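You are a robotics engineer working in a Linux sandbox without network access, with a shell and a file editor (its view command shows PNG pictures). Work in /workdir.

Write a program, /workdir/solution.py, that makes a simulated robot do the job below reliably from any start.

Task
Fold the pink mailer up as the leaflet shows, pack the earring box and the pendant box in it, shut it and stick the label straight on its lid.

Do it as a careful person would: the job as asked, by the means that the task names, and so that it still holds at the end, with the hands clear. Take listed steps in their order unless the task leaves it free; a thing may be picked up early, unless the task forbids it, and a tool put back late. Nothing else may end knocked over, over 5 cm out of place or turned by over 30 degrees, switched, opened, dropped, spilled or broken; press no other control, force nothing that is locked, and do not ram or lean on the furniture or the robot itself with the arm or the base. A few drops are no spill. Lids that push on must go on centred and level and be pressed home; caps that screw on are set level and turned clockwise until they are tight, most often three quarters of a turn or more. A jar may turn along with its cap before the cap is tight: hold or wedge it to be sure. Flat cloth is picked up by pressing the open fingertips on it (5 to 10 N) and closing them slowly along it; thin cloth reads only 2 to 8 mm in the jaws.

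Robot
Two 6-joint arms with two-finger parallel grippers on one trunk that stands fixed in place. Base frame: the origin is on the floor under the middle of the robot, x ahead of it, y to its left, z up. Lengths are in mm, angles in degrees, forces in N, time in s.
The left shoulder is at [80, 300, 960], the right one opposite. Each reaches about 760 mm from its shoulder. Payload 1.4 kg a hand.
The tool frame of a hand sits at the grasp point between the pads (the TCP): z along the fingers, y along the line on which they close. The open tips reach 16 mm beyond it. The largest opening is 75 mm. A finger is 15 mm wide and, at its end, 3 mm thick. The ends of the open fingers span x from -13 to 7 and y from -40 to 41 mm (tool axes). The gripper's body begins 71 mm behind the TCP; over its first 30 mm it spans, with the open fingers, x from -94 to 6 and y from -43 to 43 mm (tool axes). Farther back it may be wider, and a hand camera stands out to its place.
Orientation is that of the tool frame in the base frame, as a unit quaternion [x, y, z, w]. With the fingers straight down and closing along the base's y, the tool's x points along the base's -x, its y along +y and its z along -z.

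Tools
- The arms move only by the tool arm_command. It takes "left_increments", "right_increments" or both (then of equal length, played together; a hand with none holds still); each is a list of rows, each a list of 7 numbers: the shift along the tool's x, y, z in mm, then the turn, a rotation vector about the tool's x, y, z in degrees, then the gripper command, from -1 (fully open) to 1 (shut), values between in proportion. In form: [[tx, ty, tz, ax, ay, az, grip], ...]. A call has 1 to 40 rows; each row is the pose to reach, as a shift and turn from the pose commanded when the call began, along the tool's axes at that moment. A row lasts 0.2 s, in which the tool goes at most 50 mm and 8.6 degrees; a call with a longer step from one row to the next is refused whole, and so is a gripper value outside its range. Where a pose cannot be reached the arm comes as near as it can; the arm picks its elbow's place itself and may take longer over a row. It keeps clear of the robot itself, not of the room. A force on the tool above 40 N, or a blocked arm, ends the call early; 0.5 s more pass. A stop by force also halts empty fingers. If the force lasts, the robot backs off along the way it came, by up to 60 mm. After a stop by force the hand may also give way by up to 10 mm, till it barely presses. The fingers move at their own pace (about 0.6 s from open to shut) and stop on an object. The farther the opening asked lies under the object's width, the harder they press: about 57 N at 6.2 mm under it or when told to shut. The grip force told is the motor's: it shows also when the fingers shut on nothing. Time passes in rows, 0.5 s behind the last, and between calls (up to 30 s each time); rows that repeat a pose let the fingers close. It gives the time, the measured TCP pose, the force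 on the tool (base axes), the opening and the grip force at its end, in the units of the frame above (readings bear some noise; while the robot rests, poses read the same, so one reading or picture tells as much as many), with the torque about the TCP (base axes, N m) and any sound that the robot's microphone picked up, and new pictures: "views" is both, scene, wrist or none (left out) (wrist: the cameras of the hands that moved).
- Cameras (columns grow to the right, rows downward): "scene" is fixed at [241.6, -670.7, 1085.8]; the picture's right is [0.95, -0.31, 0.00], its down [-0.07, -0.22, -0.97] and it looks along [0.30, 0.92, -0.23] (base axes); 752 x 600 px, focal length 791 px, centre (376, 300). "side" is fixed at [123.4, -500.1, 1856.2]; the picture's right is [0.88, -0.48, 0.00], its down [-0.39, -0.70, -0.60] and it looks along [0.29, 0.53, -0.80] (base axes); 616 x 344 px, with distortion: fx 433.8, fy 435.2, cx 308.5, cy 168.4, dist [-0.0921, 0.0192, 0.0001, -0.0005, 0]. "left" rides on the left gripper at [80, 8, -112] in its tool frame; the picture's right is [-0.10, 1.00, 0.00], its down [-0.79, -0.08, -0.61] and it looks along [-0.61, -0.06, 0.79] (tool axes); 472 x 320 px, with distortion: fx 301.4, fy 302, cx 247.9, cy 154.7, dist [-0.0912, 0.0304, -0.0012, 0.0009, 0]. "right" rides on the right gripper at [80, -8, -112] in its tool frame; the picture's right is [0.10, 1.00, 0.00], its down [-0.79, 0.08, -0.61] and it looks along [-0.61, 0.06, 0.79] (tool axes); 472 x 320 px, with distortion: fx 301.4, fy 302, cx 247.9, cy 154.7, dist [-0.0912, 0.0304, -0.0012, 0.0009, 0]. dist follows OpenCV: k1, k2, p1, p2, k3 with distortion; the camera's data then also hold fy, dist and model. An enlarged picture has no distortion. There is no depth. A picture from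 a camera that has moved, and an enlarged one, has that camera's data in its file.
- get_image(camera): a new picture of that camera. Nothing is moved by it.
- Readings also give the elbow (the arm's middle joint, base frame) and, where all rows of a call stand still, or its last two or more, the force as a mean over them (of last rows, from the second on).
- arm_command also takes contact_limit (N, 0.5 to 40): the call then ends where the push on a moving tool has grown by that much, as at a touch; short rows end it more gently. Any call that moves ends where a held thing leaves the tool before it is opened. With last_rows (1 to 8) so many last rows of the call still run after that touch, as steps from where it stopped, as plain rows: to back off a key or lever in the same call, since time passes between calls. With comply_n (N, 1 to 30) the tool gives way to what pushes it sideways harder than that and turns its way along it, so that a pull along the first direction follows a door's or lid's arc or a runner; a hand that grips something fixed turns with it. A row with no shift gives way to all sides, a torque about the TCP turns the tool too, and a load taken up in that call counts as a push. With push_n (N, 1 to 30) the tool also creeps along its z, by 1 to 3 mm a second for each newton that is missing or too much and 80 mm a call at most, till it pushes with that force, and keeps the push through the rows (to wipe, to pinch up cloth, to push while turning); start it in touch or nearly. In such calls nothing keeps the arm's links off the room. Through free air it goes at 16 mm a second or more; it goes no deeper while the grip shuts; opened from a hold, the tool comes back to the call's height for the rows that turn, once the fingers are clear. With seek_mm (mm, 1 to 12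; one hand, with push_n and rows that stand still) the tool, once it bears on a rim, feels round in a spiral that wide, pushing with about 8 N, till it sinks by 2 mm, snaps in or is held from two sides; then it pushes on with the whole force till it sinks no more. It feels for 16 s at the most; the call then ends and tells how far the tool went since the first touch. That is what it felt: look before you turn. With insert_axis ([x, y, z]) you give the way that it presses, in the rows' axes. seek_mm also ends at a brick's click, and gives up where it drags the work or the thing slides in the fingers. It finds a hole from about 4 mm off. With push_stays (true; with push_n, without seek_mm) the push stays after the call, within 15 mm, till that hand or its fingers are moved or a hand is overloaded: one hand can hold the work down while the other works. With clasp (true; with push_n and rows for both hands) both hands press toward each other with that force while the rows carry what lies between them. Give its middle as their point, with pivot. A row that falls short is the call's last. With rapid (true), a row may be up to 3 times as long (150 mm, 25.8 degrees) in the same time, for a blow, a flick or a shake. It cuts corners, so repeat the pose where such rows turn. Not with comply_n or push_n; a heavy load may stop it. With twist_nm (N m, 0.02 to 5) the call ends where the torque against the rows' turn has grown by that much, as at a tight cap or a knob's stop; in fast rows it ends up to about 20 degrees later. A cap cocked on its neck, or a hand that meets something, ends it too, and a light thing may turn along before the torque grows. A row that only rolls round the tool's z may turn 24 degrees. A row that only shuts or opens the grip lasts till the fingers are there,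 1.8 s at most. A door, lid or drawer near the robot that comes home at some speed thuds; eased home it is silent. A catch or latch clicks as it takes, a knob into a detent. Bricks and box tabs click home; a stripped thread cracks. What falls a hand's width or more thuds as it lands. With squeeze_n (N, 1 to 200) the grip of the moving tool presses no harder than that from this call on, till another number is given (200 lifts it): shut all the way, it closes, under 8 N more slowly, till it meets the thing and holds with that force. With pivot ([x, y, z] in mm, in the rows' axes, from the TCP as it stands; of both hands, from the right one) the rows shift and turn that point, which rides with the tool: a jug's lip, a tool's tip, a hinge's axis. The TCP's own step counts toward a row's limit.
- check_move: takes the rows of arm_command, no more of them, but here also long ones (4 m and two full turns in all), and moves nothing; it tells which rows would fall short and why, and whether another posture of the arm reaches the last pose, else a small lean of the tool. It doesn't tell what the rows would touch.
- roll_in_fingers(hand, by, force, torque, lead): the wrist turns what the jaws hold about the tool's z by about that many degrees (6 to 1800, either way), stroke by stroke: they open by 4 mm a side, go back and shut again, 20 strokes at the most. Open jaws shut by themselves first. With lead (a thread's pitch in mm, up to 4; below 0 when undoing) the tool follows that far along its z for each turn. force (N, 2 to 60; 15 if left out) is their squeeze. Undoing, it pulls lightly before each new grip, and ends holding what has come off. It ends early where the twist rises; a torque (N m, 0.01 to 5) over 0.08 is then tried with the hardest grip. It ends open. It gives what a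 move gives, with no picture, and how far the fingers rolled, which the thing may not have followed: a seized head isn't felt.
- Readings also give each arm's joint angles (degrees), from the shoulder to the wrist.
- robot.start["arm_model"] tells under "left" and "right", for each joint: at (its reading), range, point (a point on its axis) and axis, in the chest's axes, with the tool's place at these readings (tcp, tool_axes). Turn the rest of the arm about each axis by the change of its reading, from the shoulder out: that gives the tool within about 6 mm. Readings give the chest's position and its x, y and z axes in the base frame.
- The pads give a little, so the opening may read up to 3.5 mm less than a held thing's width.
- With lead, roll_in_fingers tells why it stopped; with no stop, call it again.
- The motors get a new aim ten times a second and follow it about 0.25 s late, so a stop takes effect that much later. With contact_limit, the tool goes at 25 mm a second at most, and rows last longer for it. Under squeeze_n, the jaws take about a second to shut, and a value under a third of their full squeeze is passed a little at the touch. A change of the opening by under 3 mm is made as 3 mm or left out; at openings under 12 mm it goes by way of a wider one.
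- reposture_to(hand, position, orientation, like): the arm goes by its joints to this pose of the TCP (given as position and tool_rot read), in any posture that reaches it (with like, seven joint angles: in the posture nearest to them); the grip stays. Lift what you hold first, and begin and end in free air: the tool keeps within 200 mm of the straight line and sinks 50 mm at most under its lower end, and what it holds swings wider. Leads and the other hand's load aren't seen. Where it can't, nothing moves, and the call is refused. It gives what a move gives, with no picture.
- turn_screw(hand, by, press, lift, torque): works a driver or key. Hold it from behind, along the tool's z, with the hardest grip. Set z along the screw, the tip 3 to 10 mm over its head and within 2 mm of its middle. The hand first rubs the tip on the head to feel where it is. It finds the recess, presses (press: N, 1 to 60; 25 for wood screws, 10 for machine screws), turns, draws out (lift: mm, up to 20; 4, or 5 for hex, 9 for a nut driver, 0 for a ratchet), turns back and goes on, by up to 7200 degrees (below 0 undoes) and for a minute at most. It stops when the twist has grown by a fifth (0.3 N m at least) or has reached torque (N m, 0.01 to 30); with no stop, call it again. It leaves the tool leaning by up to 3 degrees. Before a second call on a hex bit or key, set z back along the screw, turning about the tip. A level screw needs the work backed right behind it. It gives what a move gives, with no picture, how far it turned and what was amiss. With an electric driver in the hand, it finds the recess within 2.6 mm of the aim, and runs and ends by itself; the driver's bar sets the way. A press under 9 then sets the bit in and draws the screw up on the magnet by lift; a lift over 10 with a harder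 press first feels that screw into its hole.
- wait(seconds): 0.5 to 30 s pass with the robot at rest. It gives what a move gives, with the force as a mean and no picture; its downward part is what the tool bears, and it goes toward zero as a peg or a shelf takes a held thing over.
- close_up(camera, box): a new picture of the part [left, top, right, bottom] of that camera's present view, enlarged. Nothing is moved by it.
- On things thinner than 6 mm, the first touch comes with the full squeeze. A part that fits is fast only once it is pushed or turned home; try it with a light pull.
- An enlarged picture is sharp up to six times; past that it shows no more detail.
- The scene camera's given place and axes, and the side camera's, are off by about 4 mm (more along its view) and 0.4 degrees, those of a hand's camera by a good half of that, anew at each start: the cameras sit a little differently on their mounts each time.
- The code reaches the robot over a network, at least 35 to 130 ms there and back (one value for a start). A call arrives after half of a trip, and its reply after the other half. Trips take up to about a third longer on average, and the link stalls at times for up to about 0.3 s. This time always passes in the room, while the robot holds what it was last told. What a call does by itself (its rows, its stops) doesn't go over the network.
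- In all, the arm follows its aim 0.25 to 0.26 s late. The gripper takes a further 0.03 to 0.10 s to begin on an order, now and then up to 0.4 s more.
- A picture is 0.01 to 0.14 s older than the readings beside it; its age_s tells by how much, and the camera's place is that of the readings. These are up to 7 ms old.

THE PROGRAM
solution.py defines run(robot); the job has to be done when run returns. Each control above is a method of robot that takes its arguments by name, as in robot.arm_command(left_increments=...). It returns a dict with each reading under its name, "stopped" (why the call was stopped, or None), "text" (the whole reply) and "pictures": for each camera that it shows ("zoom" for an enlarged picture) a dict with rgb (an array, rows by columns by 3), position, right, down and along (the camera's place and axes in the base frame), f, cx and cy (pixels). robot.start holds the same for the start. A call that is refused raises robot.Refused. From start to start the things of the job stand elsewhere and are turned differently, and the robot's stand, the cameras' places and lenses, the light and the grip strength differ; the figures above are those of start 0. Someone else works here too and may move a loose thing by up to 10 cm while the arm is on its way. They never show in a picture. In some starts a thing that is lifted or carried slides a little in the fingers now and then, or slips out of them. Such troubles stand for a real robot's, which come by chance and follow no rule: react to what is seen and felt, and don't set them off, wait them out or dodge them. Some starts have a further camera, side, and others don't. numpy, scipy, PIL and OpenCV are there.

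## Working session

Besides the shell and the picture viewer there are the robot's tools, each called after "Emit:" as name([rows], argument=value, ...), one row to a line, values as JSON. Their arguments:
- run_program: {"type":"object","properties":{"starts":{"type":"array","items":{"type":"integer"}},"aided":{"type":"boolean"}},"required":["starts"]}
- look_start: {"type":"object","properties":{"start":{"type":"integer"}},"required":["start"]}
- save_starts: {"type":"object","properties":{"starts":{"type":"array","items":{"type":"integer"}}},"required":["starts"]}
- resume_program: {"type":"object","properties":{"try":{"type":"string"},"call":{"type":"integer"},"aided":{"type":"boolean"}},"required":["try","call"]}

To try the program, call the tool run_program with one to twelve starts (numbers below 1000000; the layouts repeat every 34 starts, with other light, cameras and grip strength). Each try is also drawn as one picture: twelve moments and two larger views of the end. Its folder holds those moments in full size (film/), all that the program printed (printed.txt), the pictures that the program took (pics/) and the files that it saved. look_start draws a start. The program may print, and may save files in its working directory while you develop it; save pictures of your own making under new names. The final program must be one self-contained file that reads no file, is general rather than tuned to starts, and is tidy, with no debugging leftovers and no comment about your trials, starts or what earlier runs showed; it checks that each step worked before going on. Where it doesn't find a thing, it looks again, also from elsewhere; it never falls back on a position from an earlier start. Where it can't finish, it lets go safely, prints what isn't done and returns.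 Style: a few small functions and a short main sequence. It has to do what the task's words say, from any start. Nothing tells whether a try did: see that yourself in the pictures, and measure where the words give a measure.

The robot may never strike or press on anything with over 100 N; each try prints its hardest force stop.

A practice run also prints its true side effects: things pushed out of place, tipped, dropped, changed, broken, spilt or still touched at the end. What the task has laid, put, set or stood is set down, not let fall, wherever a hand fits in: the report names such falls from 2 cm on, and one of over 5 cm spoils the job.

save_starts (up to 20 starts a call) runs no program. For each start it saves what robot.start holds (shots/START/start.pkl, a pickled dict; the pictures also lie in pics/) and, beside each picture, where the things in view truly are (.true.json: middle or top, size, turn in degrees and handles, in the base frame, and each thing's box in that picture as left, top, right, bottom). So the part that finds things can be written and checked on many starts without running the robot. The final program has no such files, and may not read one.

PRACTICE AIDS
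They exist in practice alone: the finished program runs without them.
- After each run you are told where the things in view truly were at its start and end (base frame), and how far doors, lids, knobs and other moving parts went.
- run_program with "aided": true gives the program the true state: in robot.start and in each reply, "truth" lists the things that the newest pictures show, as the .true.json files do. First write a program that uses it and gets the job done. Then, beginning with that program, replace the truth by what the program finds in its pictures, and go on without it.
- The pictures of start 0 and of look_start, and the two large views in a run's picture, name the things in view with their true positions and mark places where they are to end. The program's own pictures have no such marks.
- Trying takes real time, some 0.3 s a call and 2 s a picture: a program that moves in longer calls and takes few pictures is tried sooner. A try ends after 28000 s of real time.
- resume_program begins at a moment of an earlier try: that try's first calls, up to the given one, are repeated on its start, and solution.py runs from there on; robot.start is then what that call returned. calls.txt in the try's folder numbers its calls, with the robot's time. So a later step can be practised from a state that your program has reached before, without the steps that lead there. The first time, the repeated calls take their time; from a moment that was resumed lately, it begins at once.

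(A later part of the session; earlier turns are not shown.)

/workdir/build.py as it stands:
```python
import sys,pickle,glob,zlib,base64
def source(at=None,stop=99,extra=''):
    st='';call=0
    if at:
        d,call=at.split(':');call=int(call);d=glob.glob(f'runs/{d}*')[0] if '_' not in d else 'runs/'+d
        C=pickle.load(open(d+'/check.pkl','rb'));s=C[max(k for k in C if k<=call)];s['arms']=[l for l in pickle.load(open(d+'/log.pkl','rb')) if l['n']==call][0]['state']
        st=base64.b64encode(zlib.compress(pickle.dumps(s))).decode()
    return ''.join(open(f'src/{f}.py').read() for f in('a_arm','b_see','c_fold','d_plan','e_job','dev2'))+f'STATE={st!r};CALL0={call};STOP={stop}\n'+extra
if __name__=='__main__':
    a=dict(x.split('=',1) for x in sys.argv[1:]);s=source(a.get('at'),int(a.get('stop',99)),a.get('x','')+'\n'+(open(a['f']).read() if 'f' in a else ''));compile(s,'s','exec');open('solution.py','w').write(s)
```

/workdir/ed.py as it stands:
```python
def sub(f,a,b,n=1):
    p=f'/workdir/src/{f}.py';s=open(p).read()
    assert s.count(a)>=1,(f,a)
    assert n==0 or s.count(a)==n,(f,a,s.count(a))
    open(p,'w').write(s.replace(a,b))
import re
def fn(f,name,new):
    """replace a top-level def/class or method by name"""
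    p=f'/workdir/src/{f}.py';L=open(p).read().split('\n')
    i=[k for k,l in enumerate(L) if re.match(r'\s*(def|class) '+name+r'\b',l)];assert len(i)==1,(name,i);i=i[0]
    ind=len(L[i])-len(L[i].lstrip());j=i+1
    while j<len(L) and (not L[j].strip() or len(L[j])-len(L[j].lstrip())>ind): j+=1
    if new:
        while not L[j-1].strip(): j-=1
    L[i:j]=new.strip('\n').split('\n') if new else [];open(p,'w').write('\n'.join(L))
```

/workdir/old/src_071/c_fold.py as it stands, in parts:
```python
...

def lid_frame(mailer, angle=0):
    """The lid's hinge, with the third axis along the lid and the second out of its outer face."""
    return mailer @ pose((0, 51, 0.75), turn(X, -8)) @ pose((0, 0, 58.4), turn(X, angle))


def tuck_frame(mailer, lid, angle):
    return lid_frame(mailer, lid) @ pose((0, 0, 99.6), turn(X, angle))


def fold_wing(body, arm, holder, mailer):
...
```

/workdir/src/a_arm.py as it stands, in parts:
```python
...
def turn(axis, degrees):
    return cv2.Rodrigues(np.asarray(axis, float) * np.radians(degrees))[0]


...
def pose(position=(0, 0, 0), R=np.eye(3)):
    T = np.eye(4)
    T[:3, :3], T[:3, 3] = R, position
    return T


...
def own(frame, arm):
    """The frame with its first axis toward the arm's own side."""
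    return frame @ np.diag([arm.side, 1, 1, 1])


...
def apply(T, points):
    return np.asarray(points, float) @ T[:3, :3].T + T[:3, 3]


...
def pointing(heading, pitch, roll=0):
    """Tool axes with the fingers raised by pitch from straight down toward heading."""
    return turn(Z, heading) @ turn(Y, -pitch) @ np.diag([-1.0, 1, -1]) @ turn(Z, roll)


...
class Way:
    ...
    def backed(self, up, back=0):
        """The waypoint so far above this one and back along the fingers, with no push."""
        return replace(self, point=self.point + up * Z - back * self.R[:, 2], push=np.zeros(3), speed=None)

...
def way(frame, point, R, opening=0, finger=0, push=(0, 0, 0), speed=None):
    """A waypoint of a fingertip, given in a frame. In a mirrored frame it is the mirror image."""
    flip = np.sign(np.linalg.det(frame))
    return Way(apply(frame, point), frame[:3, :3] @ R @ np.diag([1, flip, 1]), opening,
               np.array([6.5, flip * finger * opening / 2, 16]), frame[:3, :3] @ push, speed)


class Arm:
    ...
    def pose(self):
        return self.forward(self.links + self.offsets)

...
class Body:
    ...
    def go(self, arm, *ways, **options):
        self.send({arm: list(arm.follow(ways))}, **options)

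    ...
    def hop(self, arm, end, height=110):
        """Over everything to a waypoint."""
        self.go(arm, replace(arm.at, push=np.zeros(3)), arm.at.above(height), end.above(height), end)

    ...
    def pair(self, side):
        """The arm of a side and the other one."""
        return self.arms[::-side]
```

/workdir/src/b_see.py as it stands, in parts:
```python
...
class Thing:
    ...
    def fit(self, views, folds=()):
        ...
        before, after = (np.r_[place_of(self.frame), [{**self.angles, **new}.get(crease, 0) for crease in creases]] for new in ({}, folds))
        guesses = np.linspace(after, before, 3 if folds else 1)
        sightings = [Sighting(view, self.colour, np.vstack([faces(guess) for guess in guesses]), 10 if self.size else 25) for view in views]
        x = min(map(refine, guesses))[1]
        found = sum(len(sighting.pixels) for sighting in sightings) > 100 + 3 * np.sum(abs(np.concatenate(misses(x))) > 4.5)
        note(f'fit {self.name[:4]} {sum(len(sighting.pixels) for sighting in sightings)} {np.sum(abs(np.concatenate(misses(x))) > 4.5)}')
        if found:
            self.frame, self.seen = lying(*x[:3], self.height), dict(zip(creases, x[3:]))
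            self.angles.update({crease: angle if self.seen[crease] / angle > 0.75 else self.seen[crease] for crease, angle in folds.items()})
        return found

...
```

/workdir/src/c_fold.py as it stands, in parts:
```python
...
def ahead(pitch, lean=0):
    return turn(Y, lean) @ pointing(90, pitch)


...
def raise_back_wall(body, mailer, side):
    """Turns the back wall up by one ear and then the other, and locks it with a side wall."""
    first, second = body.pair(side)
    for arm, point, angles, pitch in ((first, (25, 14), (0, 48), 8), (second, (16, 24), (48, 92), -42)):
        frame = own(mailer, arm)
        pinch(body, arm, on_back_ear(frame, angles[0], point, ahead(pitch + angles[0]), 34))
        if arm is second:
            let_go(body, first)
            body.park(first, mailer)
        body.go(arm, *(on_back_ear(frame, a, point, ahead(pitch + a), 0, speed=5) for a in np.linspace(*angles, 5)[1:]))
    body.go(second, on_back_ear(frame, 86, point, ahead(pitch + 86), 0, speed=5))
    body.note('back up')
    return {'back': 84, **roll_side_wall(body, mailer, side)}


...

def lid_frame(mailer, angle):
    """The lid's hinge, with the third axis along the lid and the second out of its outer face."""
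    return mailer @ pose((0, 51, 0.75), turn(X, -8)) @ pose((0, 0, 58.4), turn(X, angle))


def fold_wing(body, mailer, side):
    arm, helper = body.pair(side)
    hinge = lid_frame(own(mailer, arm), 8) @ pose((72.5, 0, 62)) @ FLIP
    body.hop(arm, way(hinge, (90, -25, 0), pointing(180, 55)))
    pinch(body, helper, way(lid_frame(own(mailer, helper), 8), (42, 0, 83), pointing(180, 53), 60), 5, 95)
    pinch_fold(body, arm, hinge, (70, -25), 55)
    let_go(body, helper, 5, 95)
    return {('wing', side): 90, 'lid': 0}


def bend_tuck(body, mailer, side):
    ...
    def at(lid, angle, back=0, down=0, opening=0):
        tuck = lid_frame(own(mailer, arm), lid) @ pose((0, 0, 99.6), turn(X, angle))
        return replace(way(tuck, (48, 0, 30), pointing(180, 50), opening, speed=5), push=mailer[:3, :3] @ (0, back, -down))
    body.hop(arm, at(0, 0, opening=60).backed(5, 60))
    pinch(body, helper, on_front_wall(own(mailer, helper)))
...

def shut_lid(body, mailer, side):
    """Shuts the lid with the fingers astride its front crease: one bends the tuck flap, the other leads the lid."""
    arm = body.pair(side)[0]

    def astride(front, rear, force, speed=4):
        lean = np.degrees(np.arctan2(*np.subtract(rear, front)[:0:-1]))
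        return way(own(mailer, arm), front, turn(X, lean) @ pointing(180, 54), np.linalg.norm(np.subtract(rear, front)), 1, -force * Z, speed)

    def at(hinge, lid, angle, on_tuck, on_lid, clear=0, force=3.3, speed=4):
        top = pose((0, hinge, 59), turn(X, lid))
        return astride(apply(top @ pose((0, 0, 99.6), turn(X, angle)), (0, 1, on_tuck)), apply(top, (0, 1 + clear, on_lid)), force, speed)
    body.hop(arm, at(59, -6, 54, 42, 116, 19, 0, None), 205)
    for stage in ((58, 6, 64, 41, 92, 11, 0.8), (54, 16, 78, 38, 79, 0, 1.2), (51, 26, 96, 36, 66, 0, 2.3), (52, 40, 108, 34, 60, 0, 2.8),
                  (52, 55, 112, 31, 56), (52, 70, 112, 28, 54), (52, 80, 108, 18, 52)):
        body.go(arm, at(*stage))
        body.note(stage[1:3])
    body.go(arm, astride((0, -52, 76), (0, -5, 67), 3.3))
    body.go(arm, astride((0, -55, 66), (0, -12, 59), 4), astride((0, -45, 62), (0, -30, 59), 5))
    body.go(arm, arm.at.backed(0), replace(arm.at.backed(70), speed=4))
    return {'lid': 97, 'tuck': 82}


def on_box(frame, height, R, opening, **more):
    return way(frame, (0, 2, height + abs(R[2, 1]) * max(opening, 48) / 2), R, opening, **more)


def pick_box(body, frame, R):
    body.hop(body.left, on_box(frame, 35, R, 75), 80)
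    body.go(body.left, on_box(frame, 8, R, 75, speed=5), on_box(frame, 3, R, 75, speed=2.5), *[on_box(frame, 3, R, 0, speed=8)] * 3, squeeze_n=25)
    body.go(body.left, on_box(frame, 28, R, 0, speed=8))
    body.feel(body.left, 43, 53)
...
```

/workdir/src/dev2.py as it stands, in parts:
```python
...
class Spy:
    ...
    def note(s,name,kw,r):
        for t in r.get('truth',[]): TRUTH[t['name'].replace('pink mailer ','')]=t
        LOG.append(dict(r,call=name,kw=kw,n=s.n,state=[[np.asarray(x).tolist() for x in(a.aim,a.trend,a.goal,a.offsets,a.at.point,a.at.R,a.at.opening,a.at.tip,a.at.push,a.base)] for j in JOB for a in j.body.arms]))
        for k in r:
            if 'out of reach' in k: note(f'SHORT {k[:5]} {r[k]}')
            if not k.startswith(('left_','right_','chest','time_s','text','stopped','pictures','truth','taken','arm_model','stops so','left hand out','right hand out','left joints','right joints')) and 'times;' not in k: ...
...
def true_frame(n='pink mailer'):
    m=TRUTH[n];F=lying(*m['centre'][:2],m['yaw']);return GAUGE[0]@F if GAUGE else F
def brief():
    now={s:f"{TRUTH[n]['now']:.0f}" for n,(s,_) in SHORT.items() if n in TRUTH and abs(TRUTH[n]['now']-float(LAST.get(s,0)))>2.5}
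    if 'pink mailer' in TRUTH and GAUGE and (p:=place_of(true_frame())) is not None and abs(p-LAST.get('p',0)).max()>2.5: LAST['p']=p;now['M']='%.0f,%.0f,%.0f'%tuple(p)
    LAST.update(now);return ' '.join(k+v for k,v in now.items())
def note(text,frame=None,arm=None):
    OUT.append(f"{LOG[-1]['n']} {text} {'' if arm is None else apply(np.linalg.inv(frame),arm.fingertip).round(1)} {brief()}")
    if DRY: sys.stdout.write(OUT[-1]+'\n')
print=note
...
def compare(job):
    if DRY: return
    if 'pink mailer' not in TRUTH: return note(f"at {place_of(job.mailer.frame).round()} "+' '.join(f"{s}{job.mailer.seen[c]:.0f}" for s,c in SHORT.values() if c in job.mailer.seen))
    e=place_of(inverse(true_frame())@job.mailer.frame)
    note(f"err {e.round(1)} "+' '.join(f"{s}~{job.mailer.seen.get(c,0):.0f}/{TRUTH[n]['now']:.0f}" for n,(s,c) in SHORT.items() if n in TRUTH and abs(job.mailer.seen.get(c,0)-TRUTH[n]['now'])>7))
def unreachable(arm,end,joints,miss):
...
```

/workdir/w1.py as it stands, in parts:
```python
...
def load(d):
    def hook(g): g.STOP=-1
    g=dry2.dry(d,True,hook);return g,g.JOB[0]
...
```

```bash
cd /workdir; cat runs/083_start9/notes.txt
```

```text
187 go  lFE89 lBE89 lO90 lT89 lI90 rFE91
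187 roll the other side wall 0.01 [1]  M414,-41,-71
193 under [112.4   1.8   7.2] F90 B87 rBE91 rO8 rT5 rI4 M412,-38,-71
194 roll  rO88 rT94 rI22
197 pinched 6.2  rT72 rI108
198 !! heard click  rT90 rI91
199 seated 5.6  
208 fit pink 523 55  
208 err [ 1.  -0.5 -1. ] lFE~112/89 lBE~97/90 rFE~99/89 rO~107/90 rT~0/89 rI~74/90  
208 pack the pendant box 0.00 []  
210 fit pend 118 0  
223 fit pink 478 0  M415,-40,-70
223 err [ 0.6 -0.6 -0.7] lFE~112/89 lBE~97/90 rFE~101/89 rT~0/89  
223 pack the earring box 0.00 []  
225 fit earr 151 56  
225 fit earr 144 56  
238 spot earring box 0.51  
238 pack the earring box: the earring box was not where it had been  
239 unreachable left [266. 150. 971.] [28. 18. 87. 84. 87. 18.] 0  
247 fit pink 476 2  
247 err [ 1.  -0.7 -0.9] lFE~112/89 lBE~97/90 rFE~101/89 rT~0/89  
247 pack the earring box 0.00 []  
249 fit earr 197 0  
262 fit pink 483 2  
262 err [ 1.1 -0.8 -0.9] lFE~112/89 lBE~97/90 rFE~101/89 rT~0/89  
262 room here 32.67 best 0.00 of 1093  
262 slide left [414. -41. -71.] [414. -11. -81.]  
274 fit pink 472 1  M416,-10,-80
274 err [ 0.4 -1.1 -0.6] lFE~112/89 lBE~97/90 rFE~101/89 rT~0/89  
274 fold a lid wing 0.00 [1]  
280 flat 4.8  B90 rW172 M424,-11,-81
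289 fit pink 499 1  rW91
289 err [ 0.3 -0.5 -0.2] lFE~112/89 lBE~97/89 rFE~101/89 rT~0/89  
289 room here 0.58 best 0.00 of 1116  
289 slide right [425. -11. -81.] [380. -11. -91.]  
302 fit pink 478 0  M379,-8,-90
302 err [-0.8 -0.3 -0.2] lFE~112/89 lBE~97/89 rFE~101/89 rT~0/88  
302 fold a lid wing 0.00 [-1]  
308 flat 4.4  lW172 M388,-8,-89
317 fit pink 479 0  lW91
317 err [-1.   0.9 -0.7] lFE~112/89 lBE~97/89 rFE~101/89 rT~0/88  
317 fold the tuck flap 0.00 [-1]  
324 tuck bent  B86 Lid-39 Tk102
335 fit pink 489 3  B90 Lid-5 Tk49
335 err [ 0.7  1.  -0.4] lFE~112/89 lBE~97/89 rFE~101/89 rT~0/88  
335 room here 0.56 best 0.00 of 1071  
335 slide left [392.  -8. -91.] [362.   7. -91.]  
347 fit pink 499 21  M361,8,-90
347 err [-1.7 -0.  -0.2] lFE~112/89 lBE~97/89 rFE~101/89 rT~0/88  
347 shut the lid 0.00 [1]  
349 (6, 64)  Lid10 Tk52
350 (16, 78)  Lid26 Tk57
351 (26, 96)  Lid44
352 (40, 108)  Lid62 M374,7,-88
353 (55, 112)  Lid74
354 (70, 112)  Lid86 Tk51
355 (80, 108)  
363 fit pink 499 0  Lid53 Tk43
363 err [-0.4  0.4 -0.1] lFE~112/90 lBE~97/90 rFE~101/90 rT~0/88  
363 shut the lid: the card did not stay folded  
372 fit pink 471 1  
372 err [-0.2  0.2 -0.2] lFE~112/90 lBE~97/90 rFE~101/90 rT~0/88  
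372 shut the lid 0.00 [1]  
374 (6, 64)  
375 (16, 78)  
376 (26, 96)  
377 (40, 108)  Lid68
378 (55, 112)  Lid82
379 (70, 112)  Lid87 M389,7,-89
380 (80, 108)  Tk48
388 fit pink 464 3  Lid55 Tk45
388 err [-0.1  0.5 -0.4] lFE~112/90 lBE~97/90 rFE~101/90 rT~0/88  
388 shut the lid: the card did not stay folded  
388 GAVE UP shut the lid  
```

View /workdir/runs/083_start9/film.png

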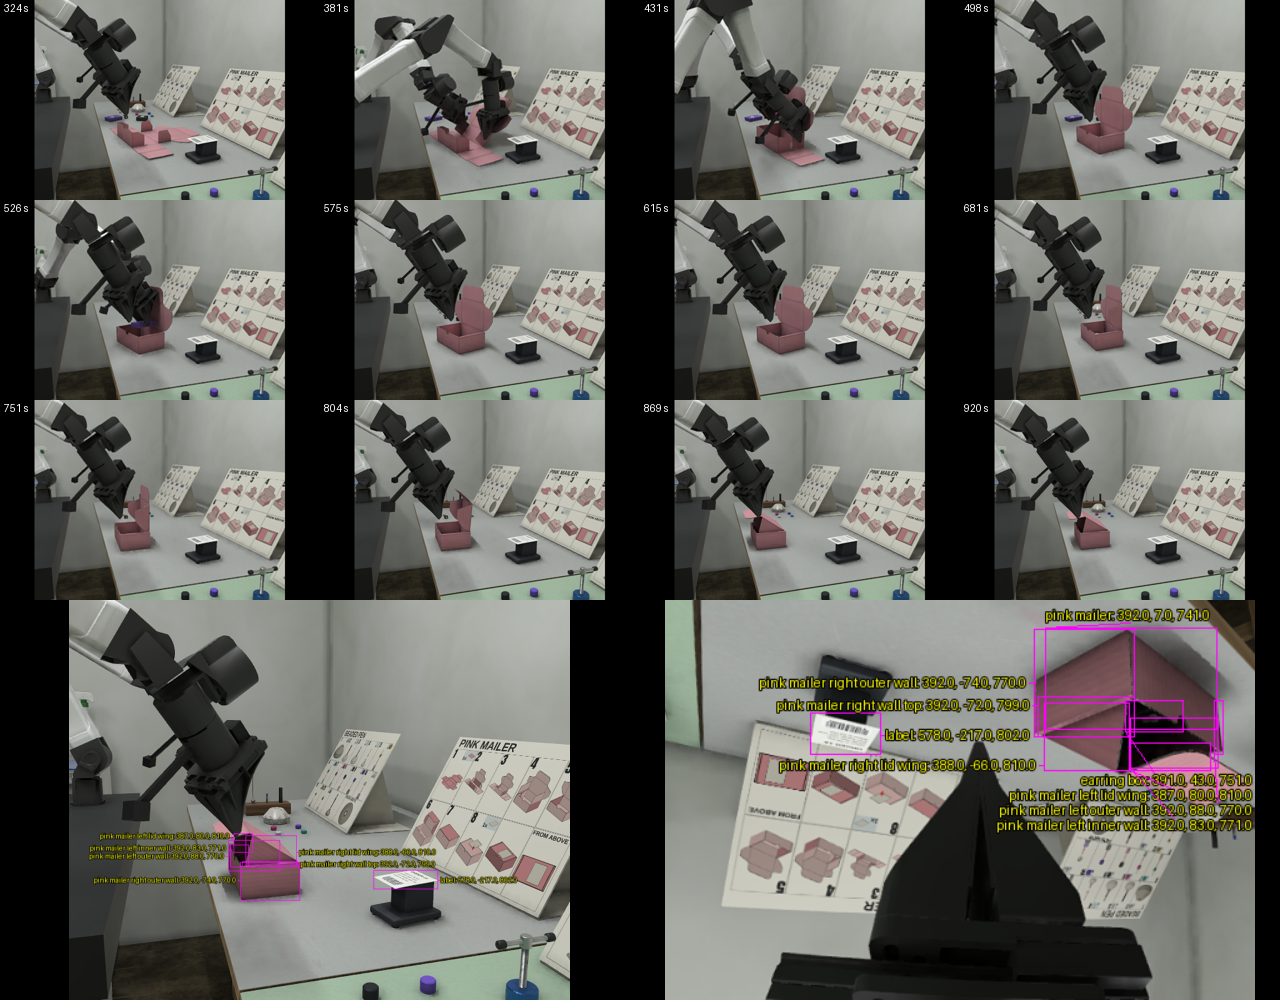

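```bash
cd /workdir && python tr.py 083_start9 347 358; grep -ln "tuck_in" e1*.py old/* 2>/dev/null; grep -l "tuck_in" runs/*/solution.py | tail -5
```

```text
347 get  
348 arm r[ -2.3  40.6 188.6] want[ -2.  39. 187.] w53.4 g0.1 f[1. 0. 2.]  
349 arm r[ -1.3  13.6 168.3] want[ -2.   9. 173.] w53.4 g0.1 f[-0.  7.  0.] Lid10 Tk52 
350 arm r[ -2.3 -10.8 152. ] want[ -2. -11. 153.] w47.5 g0.7 f[-1.  6.  1.] Lid26 Tk57 
351 arm r[ -0.  -29.2 129.1] want[ -2. -24. 130.] w47.6 g0.3 f[-1.  5.  1.] Lid44 
352 arm r[  2.1 -51.9  98.8] want[ -4. -44. 107.] w44.6 g0.3 f[-1.  4. -1.] Lid62 M374,7,-88 
353 arm r[  3.4 -60.7  74.6] want[ -4. -51.  86.] w44.6 g0.2 f[-1.  4.  1.] Lid74 
354 arm r[  5.3 -65.1  52. ] want[ -5. -57.  65.] w44.5 g0.2 f[1. 0. 4.] Lid86 Tk51 
355 arm r[  1.  -62.   52.5] want[ -3. -60.  58.] w47.6 g0.2 f[ 1. -3.  4.]  
356 arm r[  0.1 -59.7  71.3] want[ -3. -67.  76.] w47.5 g0.1 f[ 0. -3.  3.]  
357 arm r[ -6.3 -54.1  65.3] want[ -3. -60.  62.] w15.4 g0.1 f[ 2. -3.  6.] Tk43 
358 arm r[ -2.7 -60.6 130.7] want[ -3. -60. 132.] w15.4 g0.1 f[-1.  0. -3.] Lid53 
e14.py
runs/071_start24/solution.py
runs/071_start29/solution.py
runs/071_start6/solution.py
runs/071_start8/solution.py
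runs/071_start9/solution.py
```

```bash
cd /workdir && cat e14.py; for f in $(grep -l "tuck_in" runs/*/solution.py); do d=$(dirname $f); grep -q "Tk" $d/printed.txt 2>/dev/null && echo $d; done | tail -12
```

```text
def main(robot):
    global n
    b,L,A=body9(robot);S=lambda a:own(true_frame(),a);M=true_frame
    def n(t,arm,brace):
        if DRY: return
        robot.get_image(camera='side');robot.get_image(camera='scene');l=LOG[-1];l['truth']=list(TRUTH.values())
        T=S(arm)@pose((0,51,.75),turn(X,TRUTH['back wall']['now']-90))@pose((0,0,58.4),turn(X,TRUTH['lid']['now']))
        note(str(t)+str(apply(inverse(M()),brace.fingertip).round().astype(int)),T@pose((0,0,99.6),turn(X,TRUTH['tuck flap']['now'])),arm)
    m=M()
    tuck_in(b,A,L,M());b.wait(10)
    need('lid',88);b.go(A,replace(A.at,push=0*Z),replace(A.at.raised(70),speed=4));park(b,A,M());n('end',A,L);b.wait(20);n('end',A,L);snap(robot)
runs/056_start9
runs/057_start9
runs/058_start9
runs/059_start9
runs/060_start9
runs/061_start9
runs/062_start9
runs/063_start9
runs/064_start9
runs/065_start9
runs/068_start9
runs/069_start9
```

```bash
cd /workdir && grep -n -A32 "^def tuck_in" runs/071_start9/solution.py; grep -n -A22 "^def bend_tuck" runs/071_start9/solution.py; cat tucksim.py | head -70
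```

```text
412:def tuck_in(body, arm, brace, mailer):
413-    """Shuts the lid with the fingers astride its front crease: one bends the tuck flap, the other leads the lid."""
414-    frame = own(mailer, arm)
415-
416-    def astride(front, rear, force, speed=4):
417-        lean = np.degrees(np.arctan2(*np.subtract(rear, front)[:0:-1]))
418-        return way(frame, front, turn(X, lean) @ pointing(180, 54), np.linalg.norm(np.subtract(rear, front)), 1, -force * Z, speed)
419-
420-    def at(hinge, lid, angle, on_tuck, on_lid, clear=0, force=3.3, speed=4):
421-        top = pose((0, hinge, 59), turn(X, lid))
422-        return astride(apply(top @ pose((0, 0, 99.6), turn(X, angle)), (0, 1, on_tuck)), apply(top, (0, 1 + clear, on_lid)), force, speed)
423-    hop(body, arm, at(59, -6, 54, 42, 116, 19, 0, None), 205)
424-    for step in ((58, 6, 64, 41, 92, 11, 0.8), (54, 16, 78, 38, 79, 0, 1.2), (51, 26, 96, 36, 66, 0, 2.3), (52, 40, 108, 34, 60, 0, 2.8), (52, 55, 112, 31, 56), (52, 70, 112, 28, 54), (52, 80, 108, 18, 52)):
425-        body.go(arm, at(*step))
426-        n(step[:3], arm, brace)
427-    body.go(arm, astride((0, -52, 76), (0, -5, 67), 3.3))
428-    n('off', arm, brace)
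429-    body.go(arm, astride((0, -55, 66), (0, -12, 59), 4), astride((0, -45, 62), (0, -30, 59), 5))
430-    n('shut', arm, brace)
431-
432-
433-def move_box(body, arm, source, mailer, place, pitch, height=85):
434-    def at(frame, height, opening, **more):
435-        return way(frame, (0, 2, height), ahead(pitch), opening, **more)
436-    goal = mailer @ place
437-    hop(body, arm, at(source, 35, 75))
438-    body.go(arm, at(source, 8, 75, speed=5), at(source, 3, 75, speed=2.5), *[at(source, 3, 0, speed=8)] * 3, squeeze_n=25)
439-    note('gripped %.1f' % arm.width, source, arm)
440-    hop(body, arm, at(mailer @ pose((-170, -15, 0)) @ place, height, 0), height)
441-    body.go(arm, at(mailer @ pose((0, -12, 0)) @ place, height, 0), at(goal, 70, 0), at(goal, 20, 0, speed=5))
442-    body.go(arm, at(goal, 4, 0, speed=2.5, push=-2 * Z), *[at(goal, 4, arm.width + 10, speed=20)] * 4)
443-    note('set', goal, arm)
444-    rise(body, arm)
394:def bend_tuck(body, arm, holder, mailer):
395-    """Creases the tuck flap and the lid only so far that both keep their spring."""
396-    def at(lid, angle, back=0, down=0, opening=0):
397-        grip = way(tuck_frame(own(mailer, arm), lid, angle), (48, 0, 30), pointing(180, 50), opening, speed=5)
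398-        return replace(grip, push=mailer[:3, :3] @ (0, back, -down))
399-    hop(body, arm, short_of(at(0, 0, opening=60), 5, 60))
400-    pinch(body, holder, way(own(mailer, holder), (45, -51, 40), pointing(180, 45), 30))
401-    body.go(holder, replace(holder.at, push=-7 * Z))
402-    pinch(body, arm, at(0, 0, opening=60), 5, 60)
403-    body.go(arm, at(-12, 20, 3.4, 1), at(-24, 55, 3.4, 2), at(-34, 102, 3.3, 3))
404-    n('tuck bent', arm, holder)
405-    body.go(arm, at(-12, 70, 0.5, 0.5), at(5, 62, -1), at(22, 54, -1.2), at(3, 58))
406-    let_go(body, arm, 0, 50, 24)
407-    park(body, arm, mailer)
408-    let_go(body, holder, 30, 50)
409-    n('tuck free', arm, holder)
410-
411-
412-def tuck_in(body, arm, brace, mailer):
413-    """Shuts the lid with the fingers astride its front crease: one bends the tuck flap, the other leads the lid."""
414-    frame = own(mailer, arm)
415-
416-    def astride(front, rear, force, speed=4):
import numpy as np,itertools
R=np.radians
def geom(B,a,t,r):
    h=np.stack([51+58.4*np.cos(R(B)),.75+58.4*np.sin(R(B))],-1);e=R(B+a);k=h+99.6*np.stack([np.cos(e),np.sin(e)],-1)
    e=e+R(t);d=np.stack([np.cos(e),np.sin(e)],-1);return h,k,d,np.stack([-d[...,1],d[...,0]],-1),k+d*np.asarray(r)[...,None]
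def law(x,rest,peak):
    p=np.maximum(peak,x)-13;return np.clip((x-rest)/(13+.45*p),-1,1)*(180+.75*p)/6.5
def nominal(a,t,r,a0,t0,k=6.5):
    h,kk,d,n,p=geom(83,a,t,r);Mt=k*law(t,t0,100);Ml=k*law(a,a0,48)
    A=np.array([[-(p-kk)[1],(p-kk)[0]],[-(p-h)[1],(p-h)[0]]]);return p,np.linalg.solve(A,[Mt,Ml])
cr=lambda a,b:a[...,0]*b[...,1]-a[...,1]*b[...,0]
def sim(path,N=400,err=3,t0n=55,a0n=25,show=False,seed=0):
    g=np.random.default_rng(seed);mu=g.uniform(.6,.8,N);k=6.5*g.uniform(.75,1.3,N);t0=t0n+g.normal(0,4,N);a0=a0n+g.normal(0,3,N);E=g.normal(0,err,(N,2));E2=g.normal(0,err*.7,(N,2))
    B=np.full(N,83.);a=a0.copy();t=t0.copy();K=np.array([.25,.4]);W=[nominal(*w,a0n,t0n) for w in path];C=np.array([p+f/K for p,f in W])
    if show:
        for w,(p,f) in zip(path,W): print(w,p.round(),f.round(1))
    C=np.vstack([C[0]+(0,25),C]);r=np.full(N,np.nan);lost=np.zeros(N,bool);inn=np.zeros(N,bool);clear=np.full(N,np.nan);pk=t*0+100;pa=a*0+48
    S=np.concatenate([np.linspace(i,i+1,int(np.linalg.norm(C[i+1]-C[i])*25)) for i in range(len(C)-1)])
    for s in S:
        i=min(int(s),len(C)-2);c=C[i]+(s-i)*(C[i+1]-C[i])+E+E2*s/len(C)
        h,kk,d,n,_=geom(B,a,t,np.zeros(N));touch=((c-kk)*n).sum(1)>0;r=np.where(touch&~np.isnan(r),r,((c-kk)*d).sum(1))
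        F=K*(c-kk-d*r[:,None]);Fn=(F*n).sum(1);Ft=(F*d).sum(1);r=r+np.sign(Ft)*np.maximum(abs(Ft)-mu*np.maximum(Fn,0),0)/.45
        F=K*(c-kk-d*r[:,None])*touch[:,None];lost|=touch&(r>53)&np.isnan(clear);p=kk+d*r[:,None]
        t+=.2*(cr(p-kk,F)/k-law(t,t0,pk))/3;a+=.02*(cr(p-h,F)/k-law(a,a0,pa));B=np.clip(B+.005*(cr(p-(51,0),F)/k-28),83,91);pk=np.maximum(pk,t)
        tip=kk+54*d;new=np.isnan(clear)&(tip[:,1]<59);clear[new]=tip[new,0]+49.5
    ok=~lost&(clear>1)&(tip[:,1]<53)
    if show: print('lost',lost.mean(),'clear',np.nanpercentile(clear,[2,10,50,90]).round(),'tipz',np.percentile(tip[:,1],[2,50,98]).round(),'r',np.percentile(r,[2,50,98]).round(),'peak',np.percentile(pk,[50,98]).round(),'fz',np.percentile(p[:,1],[2,50,98]).round())
    return ok.mean()
if __name__=='__main__':
  for t0 in(45,52,60):
    for r in(37,):
      for nm,P in(('A',((25,0),(38,10),(48,24),(52,38))),('B',((25,0),(35,10),(42,22),(46,36)))):
        path=[(a,t0+x,r) for a,x in P]+[(P[-1][0]+2,106,r),(66,108,r),(80,106,r)]
        print(t0,r,nm,sim(path,t0n=t0,show=t0==52 and nm=='B'))
```

```bash
cd /workdir && for r in 060 061 062 063 064 065 068 069; do echo "== $r"; grep -E "^.{0,8}(\(|tuck|off|shut|end)" runs/${r}_start9/printed.txt | cut -c1-150 | tail -14; done; ls runs | tr '\n' ' '
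```

```text
== 060
170 tuck bent[ 45 -53  37] [51 -3 34] B82 Lid-37 Tk104 lBE90 lO90 lT82 lI97 rT81 rI98
178 tuck free[ 79 -53 107] [235 -97  29] Tk53 rT80 rI99
183 (34, 181)[-235  -17  108] [-2  1 43] Lid2 Tk56
186 (4, 169)[-235  -17  109] [-1  2 47] B83 Lid13 Tk70
189 (-20, 149)[-235  -17  108] [ 1  2 53] B86 Lid18 Tk86
194 (-33, 128)[-2 58 43] [ 1  2 53] B89 Lid22 Tk97 lBE89 rBE89 lT83
197 (-35, 113)[ 3 72 43] [ -1 -90  27] M361,-14,741,-76,0 B82 Lid2 Tk53 lBE90 rBE90
200 (-32, 101)[ 3 65 42] [  3 -90  14] M360,-14,741,-75,0
203 (-39, 75)[ 1 59 41] [   2 -104   -1] M357,-14,741,-73,0
206 (-41, 54)[ 1 56 41] [   1 -112  -15] M355,-14,741,-72,0
209 off[ 8 74 41] [ -4 -68  19] 
212 shut[ 8 75 42] [  12 -167  -13] F85
218 end[-233  -12  114] [234 -92  29] M354,-14,741,-72,0 F84
221 end[-234  -13  113] [236 -90  28] 
== 061
182 (2, 54)[-235  -17  108] [ 1  3 31] M377,-5,741,-84,0 F90 B82 Lid2 Tk54 lFE89 rFE89 lBE90 rBE90 lO90 lT82 lI97 rO90 rT80 rI99 lW92 rW91
185 (12, 72)[-235  -17  109] [ 1  2 16] B86 Lid17 Tk63
188 (19, 90)[-233   53  108] [  5  -5 -22] M303,-10,741,-85,0 B83 Lid2 Tk52 lT83
191 (36, 98)[-235   50  109] [  9 -32 -31] M302,-11,742,-86,9 Lid4
196 (48, 103)[-11 136  42] [  8 -43 -42] M296,-11,741,-90,12 Lid3
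199 (62, 104)[ 15 125  40] [ 21 -57 -46] M297,-7,162,-79,136
202 (75, 104)[ 10 166  39] [ 23 -37 -93] M249,-4,98,-84,102
205 off[ 14 178  41] [ 21 -27 -96] 
208 shut[ 14 179  41] [  39  -78 -111] 
214 end[-213   28  116] [224 -79  23] M249,-4,98,-85,102
217 end[-213   26  114] [224 -80  23] 
== 062
182 (2, 54)[-235  -17  108] [-1  3 44] M377,-5,741,-84,0 F90 B82 Tk53 lFE89 rFE83 lBE90 rBE90 lO90 lT82 lI97 rO90 rT80 rI83 lW92 rW91
185 (13, 64)[-235  -17  109] [ 2  0 44] B83 Lid12 Tk66
188 (22, 74)[-235  -17  109] [ 2  2 39] B85 Lid18 Tk85
191 (30, 86)[-235  -17  108] [ 2  2 37] B88 Lid23 Tk101 lBE89
194 (32, 98)[-235  -17  109] [ 2  2 37] Lid26 Tk119
199 (48, 103)[ 0 54 43] [ 4  1 57] Lid25 Tk128 lT83
202 (62, 105)[ 0 53 43] [ 4  0 57] B89 Lid34 Tk133
205 (73, 105)[-1 55 43] [ 4  1 57] B85 Lid51 Tk131 lI96
208 off[ 6 56 40] [  4 -44  36] M384,-1,741,-80,0 B90 Lid58 Tk127
211 shut[ 6 61 39] [  5 -52  35] M385,-1,748,-80,8 B83 Lid68 lBE90 rBE89
217 end[ -38 -355  114] [ -1 -85  77] M381,-124,790,-166,56 B82 Lid45 Tk172 rBE90
220 end[ -29 -357  112] [ -1 -85  77] M382,-125,790,-167,57
== 063
182 (13, 64)[-235  -17  109] [ 1  0 46] M377,-5,741,-84,0 F90 B83 Lid12 Tk64 lFE89 rFE83 lBE90 rBE90 lO90 lT82 lI97 rO90 rT80 rI83 lW92 rW91
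185 (22, 76)[-235  -17  109] [ 1  2 39] B87 Lid17 Tk80 lBE89 rBE89
188 (30, 96)[-235  -17  108] [ 1  2 33] B90 Lid25 Tk94 lBE90 lT83
191 (45, 106)[-235  -17  109] [ 0  3 33] B91 Lid38 Tk110
194 (60, 110)[-235  -18  109] [ 2  3 36] M378,-5,741,-84,0 Lid50 Tk122
197 (76, 110)[-235  -20  109] [ 1  3 37] M380,-5,741,-84,0 B89 Lid67 Tk119 lBE89 lI96
200 off[-235  -21  109] [  2 -66  32] M381,-5,741,-84,0 B88 Lid64 Tk116 lBE90
203 shut[-235  -21  109] [  1 -70  33] M382,-5,749,-84,9 B83 Lid74 rBE90
    need('lid',88);b.go(A,replace(A.at,push=0*Z,R=m[:3,:3]@turn(X,-30)@pointing(180,54),opening=10),replace(A.at.raised(60),R=m[:3,:3]@turn(X,-30)@poi
== 064
182 (13, 64)[-235  -17  109] [ 1  0 46] M377,-5,741,-84,0 F90 B83 Lid12 Tk63 lFE89 rFE83 lBE90 rBE90 lO90 lT82 lI97 rO90 rT80 rI83 lW92 rW91
185 (22, 76)[-235  -17  109] [ 1  2 38] B87 Lid17 Tk81 lBE89 rBE89
188 (30, 96)[-235  -17  108] [ 1  3 34] B91 Lid24 Tk100 lBE90 lT83
191 (45, 102)[-235  -17  109] [ 2  2 34] Lid38 Tk108 lFE90 lI96
194 (60, 102)[-235  -14  109] [ 2  2 42] M374,-6,741,-84,0 Lid45 Tk120
197 (77, 104)[-235  -15  109] [ 2  2 46] M375,-6,741,-84,0 Lid60 Tk125 lFE89
200 off[-236  -14  109] [ -2 -55  24] F89 Lid58 Tk105
203 shut[-231    2  109] [  2 -70  33] M359,-3,741,-84,0 F91 Lid60 Tk112 lFE90
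    need('lid',88);b.go(A,replace(A.at,push=0*Z,R=m[:3,:3]@turn(X,-30)@pointing(180,54),opening=10),replace(A.at.raised(60),R=m[:3,:3]@turn(X,-30)@poi
== 065
182 (58, 6, 64)[-235  -17  109] [ 0  2 35] M377,-5,741,-84,0 F90 B83 Lid15 Tk66 lFE89 rFE83 lBE90 rBE90 lO90 lT82 lI97 rO90 rT80 rI83 lW92 rW91
185 (54, 16, 78)[-235  -17  109] [ 1  2 40] B87 Lid17 Tk84 lBE89 rBE89
188 (51, 26, 96)[-235  -17  108] [ 1  2 35] B90 Lid27 Tk98 lBE90 lT83
191 (52, 40, 108)[-234  -20  109] [ 2  1 32] M376,-5,741,-85,0 B91 Lid41 Tk108 lFE90
194 (52, 55, 112)[-235  -19  109] [ 2  2 27] M379,-5,741,-84,0 Lid60 Tk106 lFE89 lI96
197 (52, 70, 112)[-235  -19  109] [ 2  2 22] F89 B90 Lid77 Tk101
200 (52, 80, 108)[-235  -18  109] [ 2  1 15] F83 B88 Lid86 Tk91 lFE90 rFE89 lBE89
203 off[-235  -18  109] [ 3  4 -5] B85 Lid91 Tk86
206 shut[-235  -18  109] [ 1  2 -4] Lid98 Tk81
211 end[-235  -17  110] [234 -18 -61] B83 Lid100 Tk79 lFE89
214 end[-235  -17  110] [236 -18 -61] 
== 068
271 end 0.2 [208. -25.  53.] [195. -26.  47.] 180.0 140 [817.0, 871.0] M404,-156,766,-138,16 Lid95 Tk82
== 069
287 end 0.0 [210. -23.  55.] [7. 0. 1.] -85.0 2 [796.0, 800.0] 
003_start0 004_start9 005_start9 006_start9 007_start9 008_start9 009_start9 010_start9 011_start9 012_start9 013_start9 014_start9 015_start9 016_start9 017_start9 018_start9 019_start9 020_start9 021_start9 022_start9 023_start9 024_start9 025_start9 026_start9 027_start9 028_start9 029_start9 030_start9 031_start9 032_start9 033_start9 034_start9 035_start9 036_start9 037_start9 038_start9 039_start9 040_start9 041_start9 042_start9 043_start9 044_start9 045_start9 046_start9 047_start9 048_start9 049_start9 050_start9 051_start9 052_start9 053_start9 054_start9 055_start9 056_start9 057_start9 058_start9 059_start9 060_start9 061_start9 062_start9 063_start9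 064_start9 065_start9 066_start9 067_start9 068_start9 069_start9 070_start10 070_start11 070_start16 070_start29 070_start5 070_start7 070_start8 070_start9 071_start10 071_start24 071_start29 071_start6 071_start8 071_start9 072_start9 073_start9 074_start9 075_start9 076_start9 077_start9 078_start9 079_start9 080_start9 081_start9 082_start9 083_start9 
```

```bash
cd /workdir && python - <<'E'
import pickle,glob
for d in sorted(glob.glob('runs/0[456]*')):
    try: L=pickle.load(open(d+'/log.pkl','rb'))
    except Exception as e: print(d,'-',end=' ');continue
    h=[(i,l.get('heard') or [x for x in l.get('text','').split('\n') if 'heard' in x]) for i,l in enumerate(L) if 'heard' in l or 'heard' in l.get('text','')]
    if h: print('\n',d,len(L),h)
E
for r in 050 051 052 053 054 055 056 057 058 059; do echo "== $r"; grep -E "Lid|Tk" runs/${r}_start9/printed.txt | cut -c1-130 | tail -8; done
```

```text
 runs/061_start9 43 [(21, 'thud, thud')]
== 050
168 hop [-1 30 32] M382,-2,741,-84,0 B83 Tk38 lBE90 rBE90 lO90 lT82 lI97 rO90 rT82 lW92 rW92
171 (7, 43) [ 0  2 42] M381,-1,741,-84,0 Lid5
172 (14, 45) [-1  2 40] M370,-2,741,-86,0 Lid7 Tk41
174 (21, 47) [-1  2 38] B86 Lid8 Tk45
175 (28, 49) [-1  2 37] B89 Lid10 Tk52 lBE89 rBE89
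176 (35, 50) [-2  2 32] B91 Lid15 Tk54 lBE90 rBE90 lT83
177 (42, 52) [-2  3 28] Lid24
== 051
164 pinched 1.1  Tk2
165 bent  M379,-4,741,-82,0 F89 B82 Lid-16 Tk96 rT81
166 fwd  M377,-5,743,-84,2 F91 B91 Lid8 Tk56
172 free  M378,-5,741,-83,0 Tk48 rFE90 rBE90 rO90 rI98
174 (5, 50, 83) [ 0  2 48] F90 Lid7 Tk56
175 (20, 54, 87) [ -2 -61  69] B82 Tk48 lT83
179 braced [ -36 -112   42] M356,-49,741,-90,0 Lid2
== 052
202 (-46, 86, 35) [ -4 -10  21] Lid71
204 (-37, 87, 35) [-4 -7 13] Lid73
207 (-41, 72, 35) [-1 -2 16] Lid84
209 (-43, 60, 35) [-2  0 17] Lid90
211 off [ 7  3 -9] M367,-18,741,-103,0 B83 Lid56 lBE90
213 shut [ 10   1 -21] M370,-21,741,-103,0 F90 Lid97 Tk-7
215 left [ 7  1 -8] M369,-21,741,-103,0 Lid63
219 end [234   0 -11] M369,-20,741,-103,0 Lid62 rBE90
== 053
183 held[-2  8] [ -4   0 -34] M380,-9,741,-83,0 F89 B91 Lid84 rFE89 lBE90 lO90 lT83 lI96 rT82 rI97 lW92 rW91
185 (-55, 61, 15)[-1  9] [-2  1  5] Lid88 rO90
189 (-83, 48, 25)[-2 10] [-9  2 30] Tk10
191 (-71, 39, 32)[-2 10] [-17   2  14] Tk8
194 (-65, 46, 35)[-2 10] [-12   3  10] Tk4
210 shut[-1 16] [ 13  -1 -14] M383,-12,741,-81,0 F91 B89 Lid91 Tk-3
215 end[14 84] [230   8  -8] M380,-9,741,-82,0 B83 Lid66 rFE90
== 054
== 055
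213 (-54, 60)[ 0.  2. -0.][-4  6] [3 1 3] M380,-9,741,-82,0 B83 Lid93 Tk30
218 (-47, 78)[ 1. -2. -0.][-3  6] [0 5 6] Lid88 Tk29 rBE90
226 (-39, 72)[ 2. -1.  2.][-4  6] [ 2  1 -3] Lid91
232 (-41, 60)[-1.  1. -5.][-4  7] [-2  0 -2] Lid95 Tk18
235 off[-4  5] [ -1  41 -32] M379,-8,741,-82,0 Lid89 Tk23
237 shut[-3  6] [10  2 -8] B82 Lid99 Tk-33
239 left[-4  5] [ 0 44 -5] M379,-9,741,-82,0 F90 Lid91 Tk-5
242 end[ 8 82] [233   4  -9] M370,-9,741,-82,0 B83 Lid62
== 056
198 (-37, 124)[-569  164   34] [ 7 10  1] Lid63
200 (-36, 110)[-564  164   35] [ 8 13 -5] M469,10,741,-69,0 Lid69
202 (-29, 98)[-542  203   35] [ 8 12 -6] M487,15,741,-61,0 Lid71
204 (-37, 74)[-540  202   35] [ 8 11 -5] M493,17,741,-60,0 Lid76
206 (-41, 56)[-536  207   35] [ 8 11 -5] M497,20,741,-59,0 Lid81
208 off[-585  114   34] [  4   6 -24] M433,4,741,-79,0 B83 Lid48
210 shut[-585  114   34] [  2  -4 -65] B89 Lid79
215 end[-367   10  114] [235  42 -65] M411,2,741,-83,0 B91 Lid77 rBE90
== 057
211 (-37, 124)[ 6 58 35] [ 4  3 43] M377,-7,741,-77,0 B83 Lid43 Tk87
214 (-36, 110)[ 5 55 35] [ 4  3 42] M374,-9,741,-75,0 Lid45 Tk108
217 (-29, 98)[ 4 59 39] [  7 -20  61] M356,-24,745,-61,4 Lid24 Tk124
220 (-37, 74)[ 2 55 42] [  9 -70  20] M350,-24,741,-63,0 B82 Lid18 Tk79
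223 (-41, 56)[ 1 55 42] [  7 -76  24] M350,-24,741,-64,0 Lid19 Tk84 rFE89
226 off[ 8 60 35] [-17 -35  43] M376,-18,743,-64,3 Lid24 Tk74
229 shut[ 8 58 35] [-11 -46 106] M379,-19,741,-62,0 F83 Lid43 Tk96 lFE90
235 end[-238  -22  108] [231   4  47] M393,-13,741,-60,0 B83 Lid44 Tk97 lFE89
== 058
170 tuck bent[ 46 -53  37] [51 -3 34] B82 Lid-37 Tk104 lBE90 lO90 lT82 lI97 rT81 rI98
178 tilted[228  26 113] [57 -3 35] M331,-17,741,-83,0 B91 Lid-4 Tk76 lFE90 rFE90 rT80 rI99
183 tuck free[227  32 113] [ 91 -27  75] M333,-17,741,-85,0 B83 Lid-13 Tk60 rBE89 lT83
190 (-2, 171)[-47  82  44] [-38 -45  61] M308,-53,741,-94,0 Lid-14 rBE90
202 (-31, 103)[-51  72  42] [ -22 -102   12] M304,-55,741,-93,1 Lid-13
208 (-41, 54)[-52  63  42] [ -33 -113  -18] M297,-59,741,-92,1 Lid-12
211 off[-50  87  45] [-42 -78  25] M298,-60,741,-92,0 Lid-13
== 059
194 (-27, 149)[ 0 60 42] [ 2  2 24] Lid48
197 (-35, 130)[ 0 59 42] [ 5  2 11] Lid59
200 (-36, 116)[-1 58 42] [9 2 0] M406,-12,741,-86,0 Lid67
203 (-31, 103)[-2 57 42] [11  1 -2] Lid81
206 (-39, 75)[-1 55 40] [ 10 -18 -38] M390,-13,741,-83,0 B88 Lid67 Tk26 lBE89
209 (-41, 54)[-1 53 40] [  7 -23 -50] M387,-13,741,-82,0 B89 Lid70 lT83
212 off[  2 125  43] [  2   9 -56] M337,-9,741,-90,0 B83 Lid43 lBE90
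215 shut[-45 165  43] [  13  -68 -120] M291,-5,741,-107,0 B82 Lid42 lI96
```

```bash
cd /workdir && python - <<'E'
from ed import *
fn('c_fold','lid_frame','''
def lid_frame(mailer, angle=0):
    """The lid's hinge, with the third axis along the lid and the second out of its outer face."""
    return mailer @ pose((0, 52, 59), turn(X, angle))


def tuck_frame(mailer, lid, angle):
    return lid_frame(mailer, lid) @ pose(99.6 * Z, turn(X, angle))
''')
sub('c_fold','lid_frame(own(mailer, arm), 8)','lid_frame(own(mailer, arm))')
sub('c_fold','lid_frame(own(mailer, helper), 8)','lid_frame(own(mailer, helper))')
sub('c_fold',"""        tuck = lid_frame(own(mailer, arm), lid) @ pose((0, 0, 99.6), turn(X, angle))
        return replace(way(tuck, (48, 0, 30), pointing(180, 50), opening, speed=5), push=mailer[:3, :3] @ (0, back, -down))
""","""        grip = way(tuck_frame(own(mailer, arm), lid, angle), (48, 0, 30), pointing(180, 50), opening, speed=5)
        return replace(grip, push=mailer[:3, :3] @ (0, back, -down))
""")
sub('c_fold',"at(0, 0, opening=60)","at(-3, 0, opening=60)",2)
sub('c_fold',"at(-12, 20, 3.4, 1), at(-24, 55, 3.4, 2), at(-34, 102, 3.3, 3)","at(-20, 20, 3.4, 1), at(-32, 55, 3.4, 2), at(-42, 102, 3.3, 3)")
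sub('c_fold',"at(-12, 70, 0.5, 0.5), at(5, 62, -1), at(22, 54, -1.2), at(3, 58)","at(-20, 70, 0.5, 0.5), at(-3, 62, -1), at(14, 54, -1.2), at(-4, 58)")
sub('c_fold',"'back': 84","'back': 88")
fn('c_fold','shut_lid','''
def shut_lid(body, mailer, side):
    """Shuts the lid with the fingers astride its front crease: one bends the tuck flap, the other leads the lid.

    Till the flap is bent, the other hand bars the way of a wing, so that the lid cannot run ahead."""
    arm, helper = body.pair(side)

    def astride(front, rear, force, speed=4):
        lean = np.degrees(np.arctan2(*np.subtract(rear, front)[:0:-1]))
        return way(own(mailer, arm), front, turn(X, lean) @ pointing(180, 54), np.linalg.norm(np.subtract(rear, front)), 1, -force * Z, speed)

    def at(lid, angle, on_tuck, on_lid, clear=0, force=3.3, speed=4):
        return astride(apply(tuck_frame(pose(), lid, angle), (0, 1, on_tuck)), apply(lid_frame(pose(), lid), (0, 1 + clear, on_lid)), force, speed)
    bar = way(lid_frame(own(mailer, helper), 16), (52, -58, 42), pointing(180, 54))
    body.hop(helper, bar.backed(0, 50))
    body.go(helper, bar)
    body.hop(arm, at(-9, 50, 44, 116, 19, 0, None), 205)
    for stage in ((6, 60, 42, 96, 14, 0.8), (16, 76, 39, 82, 8, 1.2), (20, 96, 37, 72, 6, 2.3), (22, 114, 37, 64, 4, 2.8)):
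        body.go(arm, at(*stage))
        body.note(stage[:2], tuck_truth(arm), arm)
    body.go(helper, bar.backed(0, 80))
    for stage in ((40, 118, 36, 58), (55, 118, 34, 56), (70, 116, 29, 54), (80, 108, 18, 52)):
        body.go(arm, at(*stage))
        body.note(stage[:2], tuck_truth(arm), arm)
    body.go(arm, astride((0, -52, 76), (0, -5, 67), 3.3))
    body.go(arm, astride((0, -55, 66), (0, -12, 59), 4), astride((0, -45, 62), (0, -30, 59), 5))
    body.note('shut')
    body.go(arm, arm.at.backed(0), replace(arm.at.backed(70), speed=4))
    return {'lid': 93, 'tuck': 85}
''')
sub('b_see',"angle if self.seen[crease] / angle > 0.75 else","angle if angle and self.seen[crease] / angle > 0.75 else")
sub('dev2',"def brief():","""def tuck_truth(arm):
    if DRY or 'tuck flap' not in TRUTH: return np.eye(4)
    return own(true_frame(),arm)@pose((0,51,.75),turn(X,TRUTH['back wall']['now']-90))@pose((0,0,58.4),turn(X,TRUTH['lid']['now']))@pose((0,0,99.6),turn(X,TRUTH['tuck flap']['now']))
def brief():""")
sub('dev2',"if n in TRUTH and abs(job.mailer.seen.get(c,0)-TRUTH[n]['now'])>7)","if n in TRUTH and s[1:]!='T' and abs(job.mailer.seen.get(c,0)-TRUTH[n]['now'])>(25 if 'E' in s else 7))")
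E
python build.py at=083_start9:347 x="TRIES=1"
```

```text
(no output)
```

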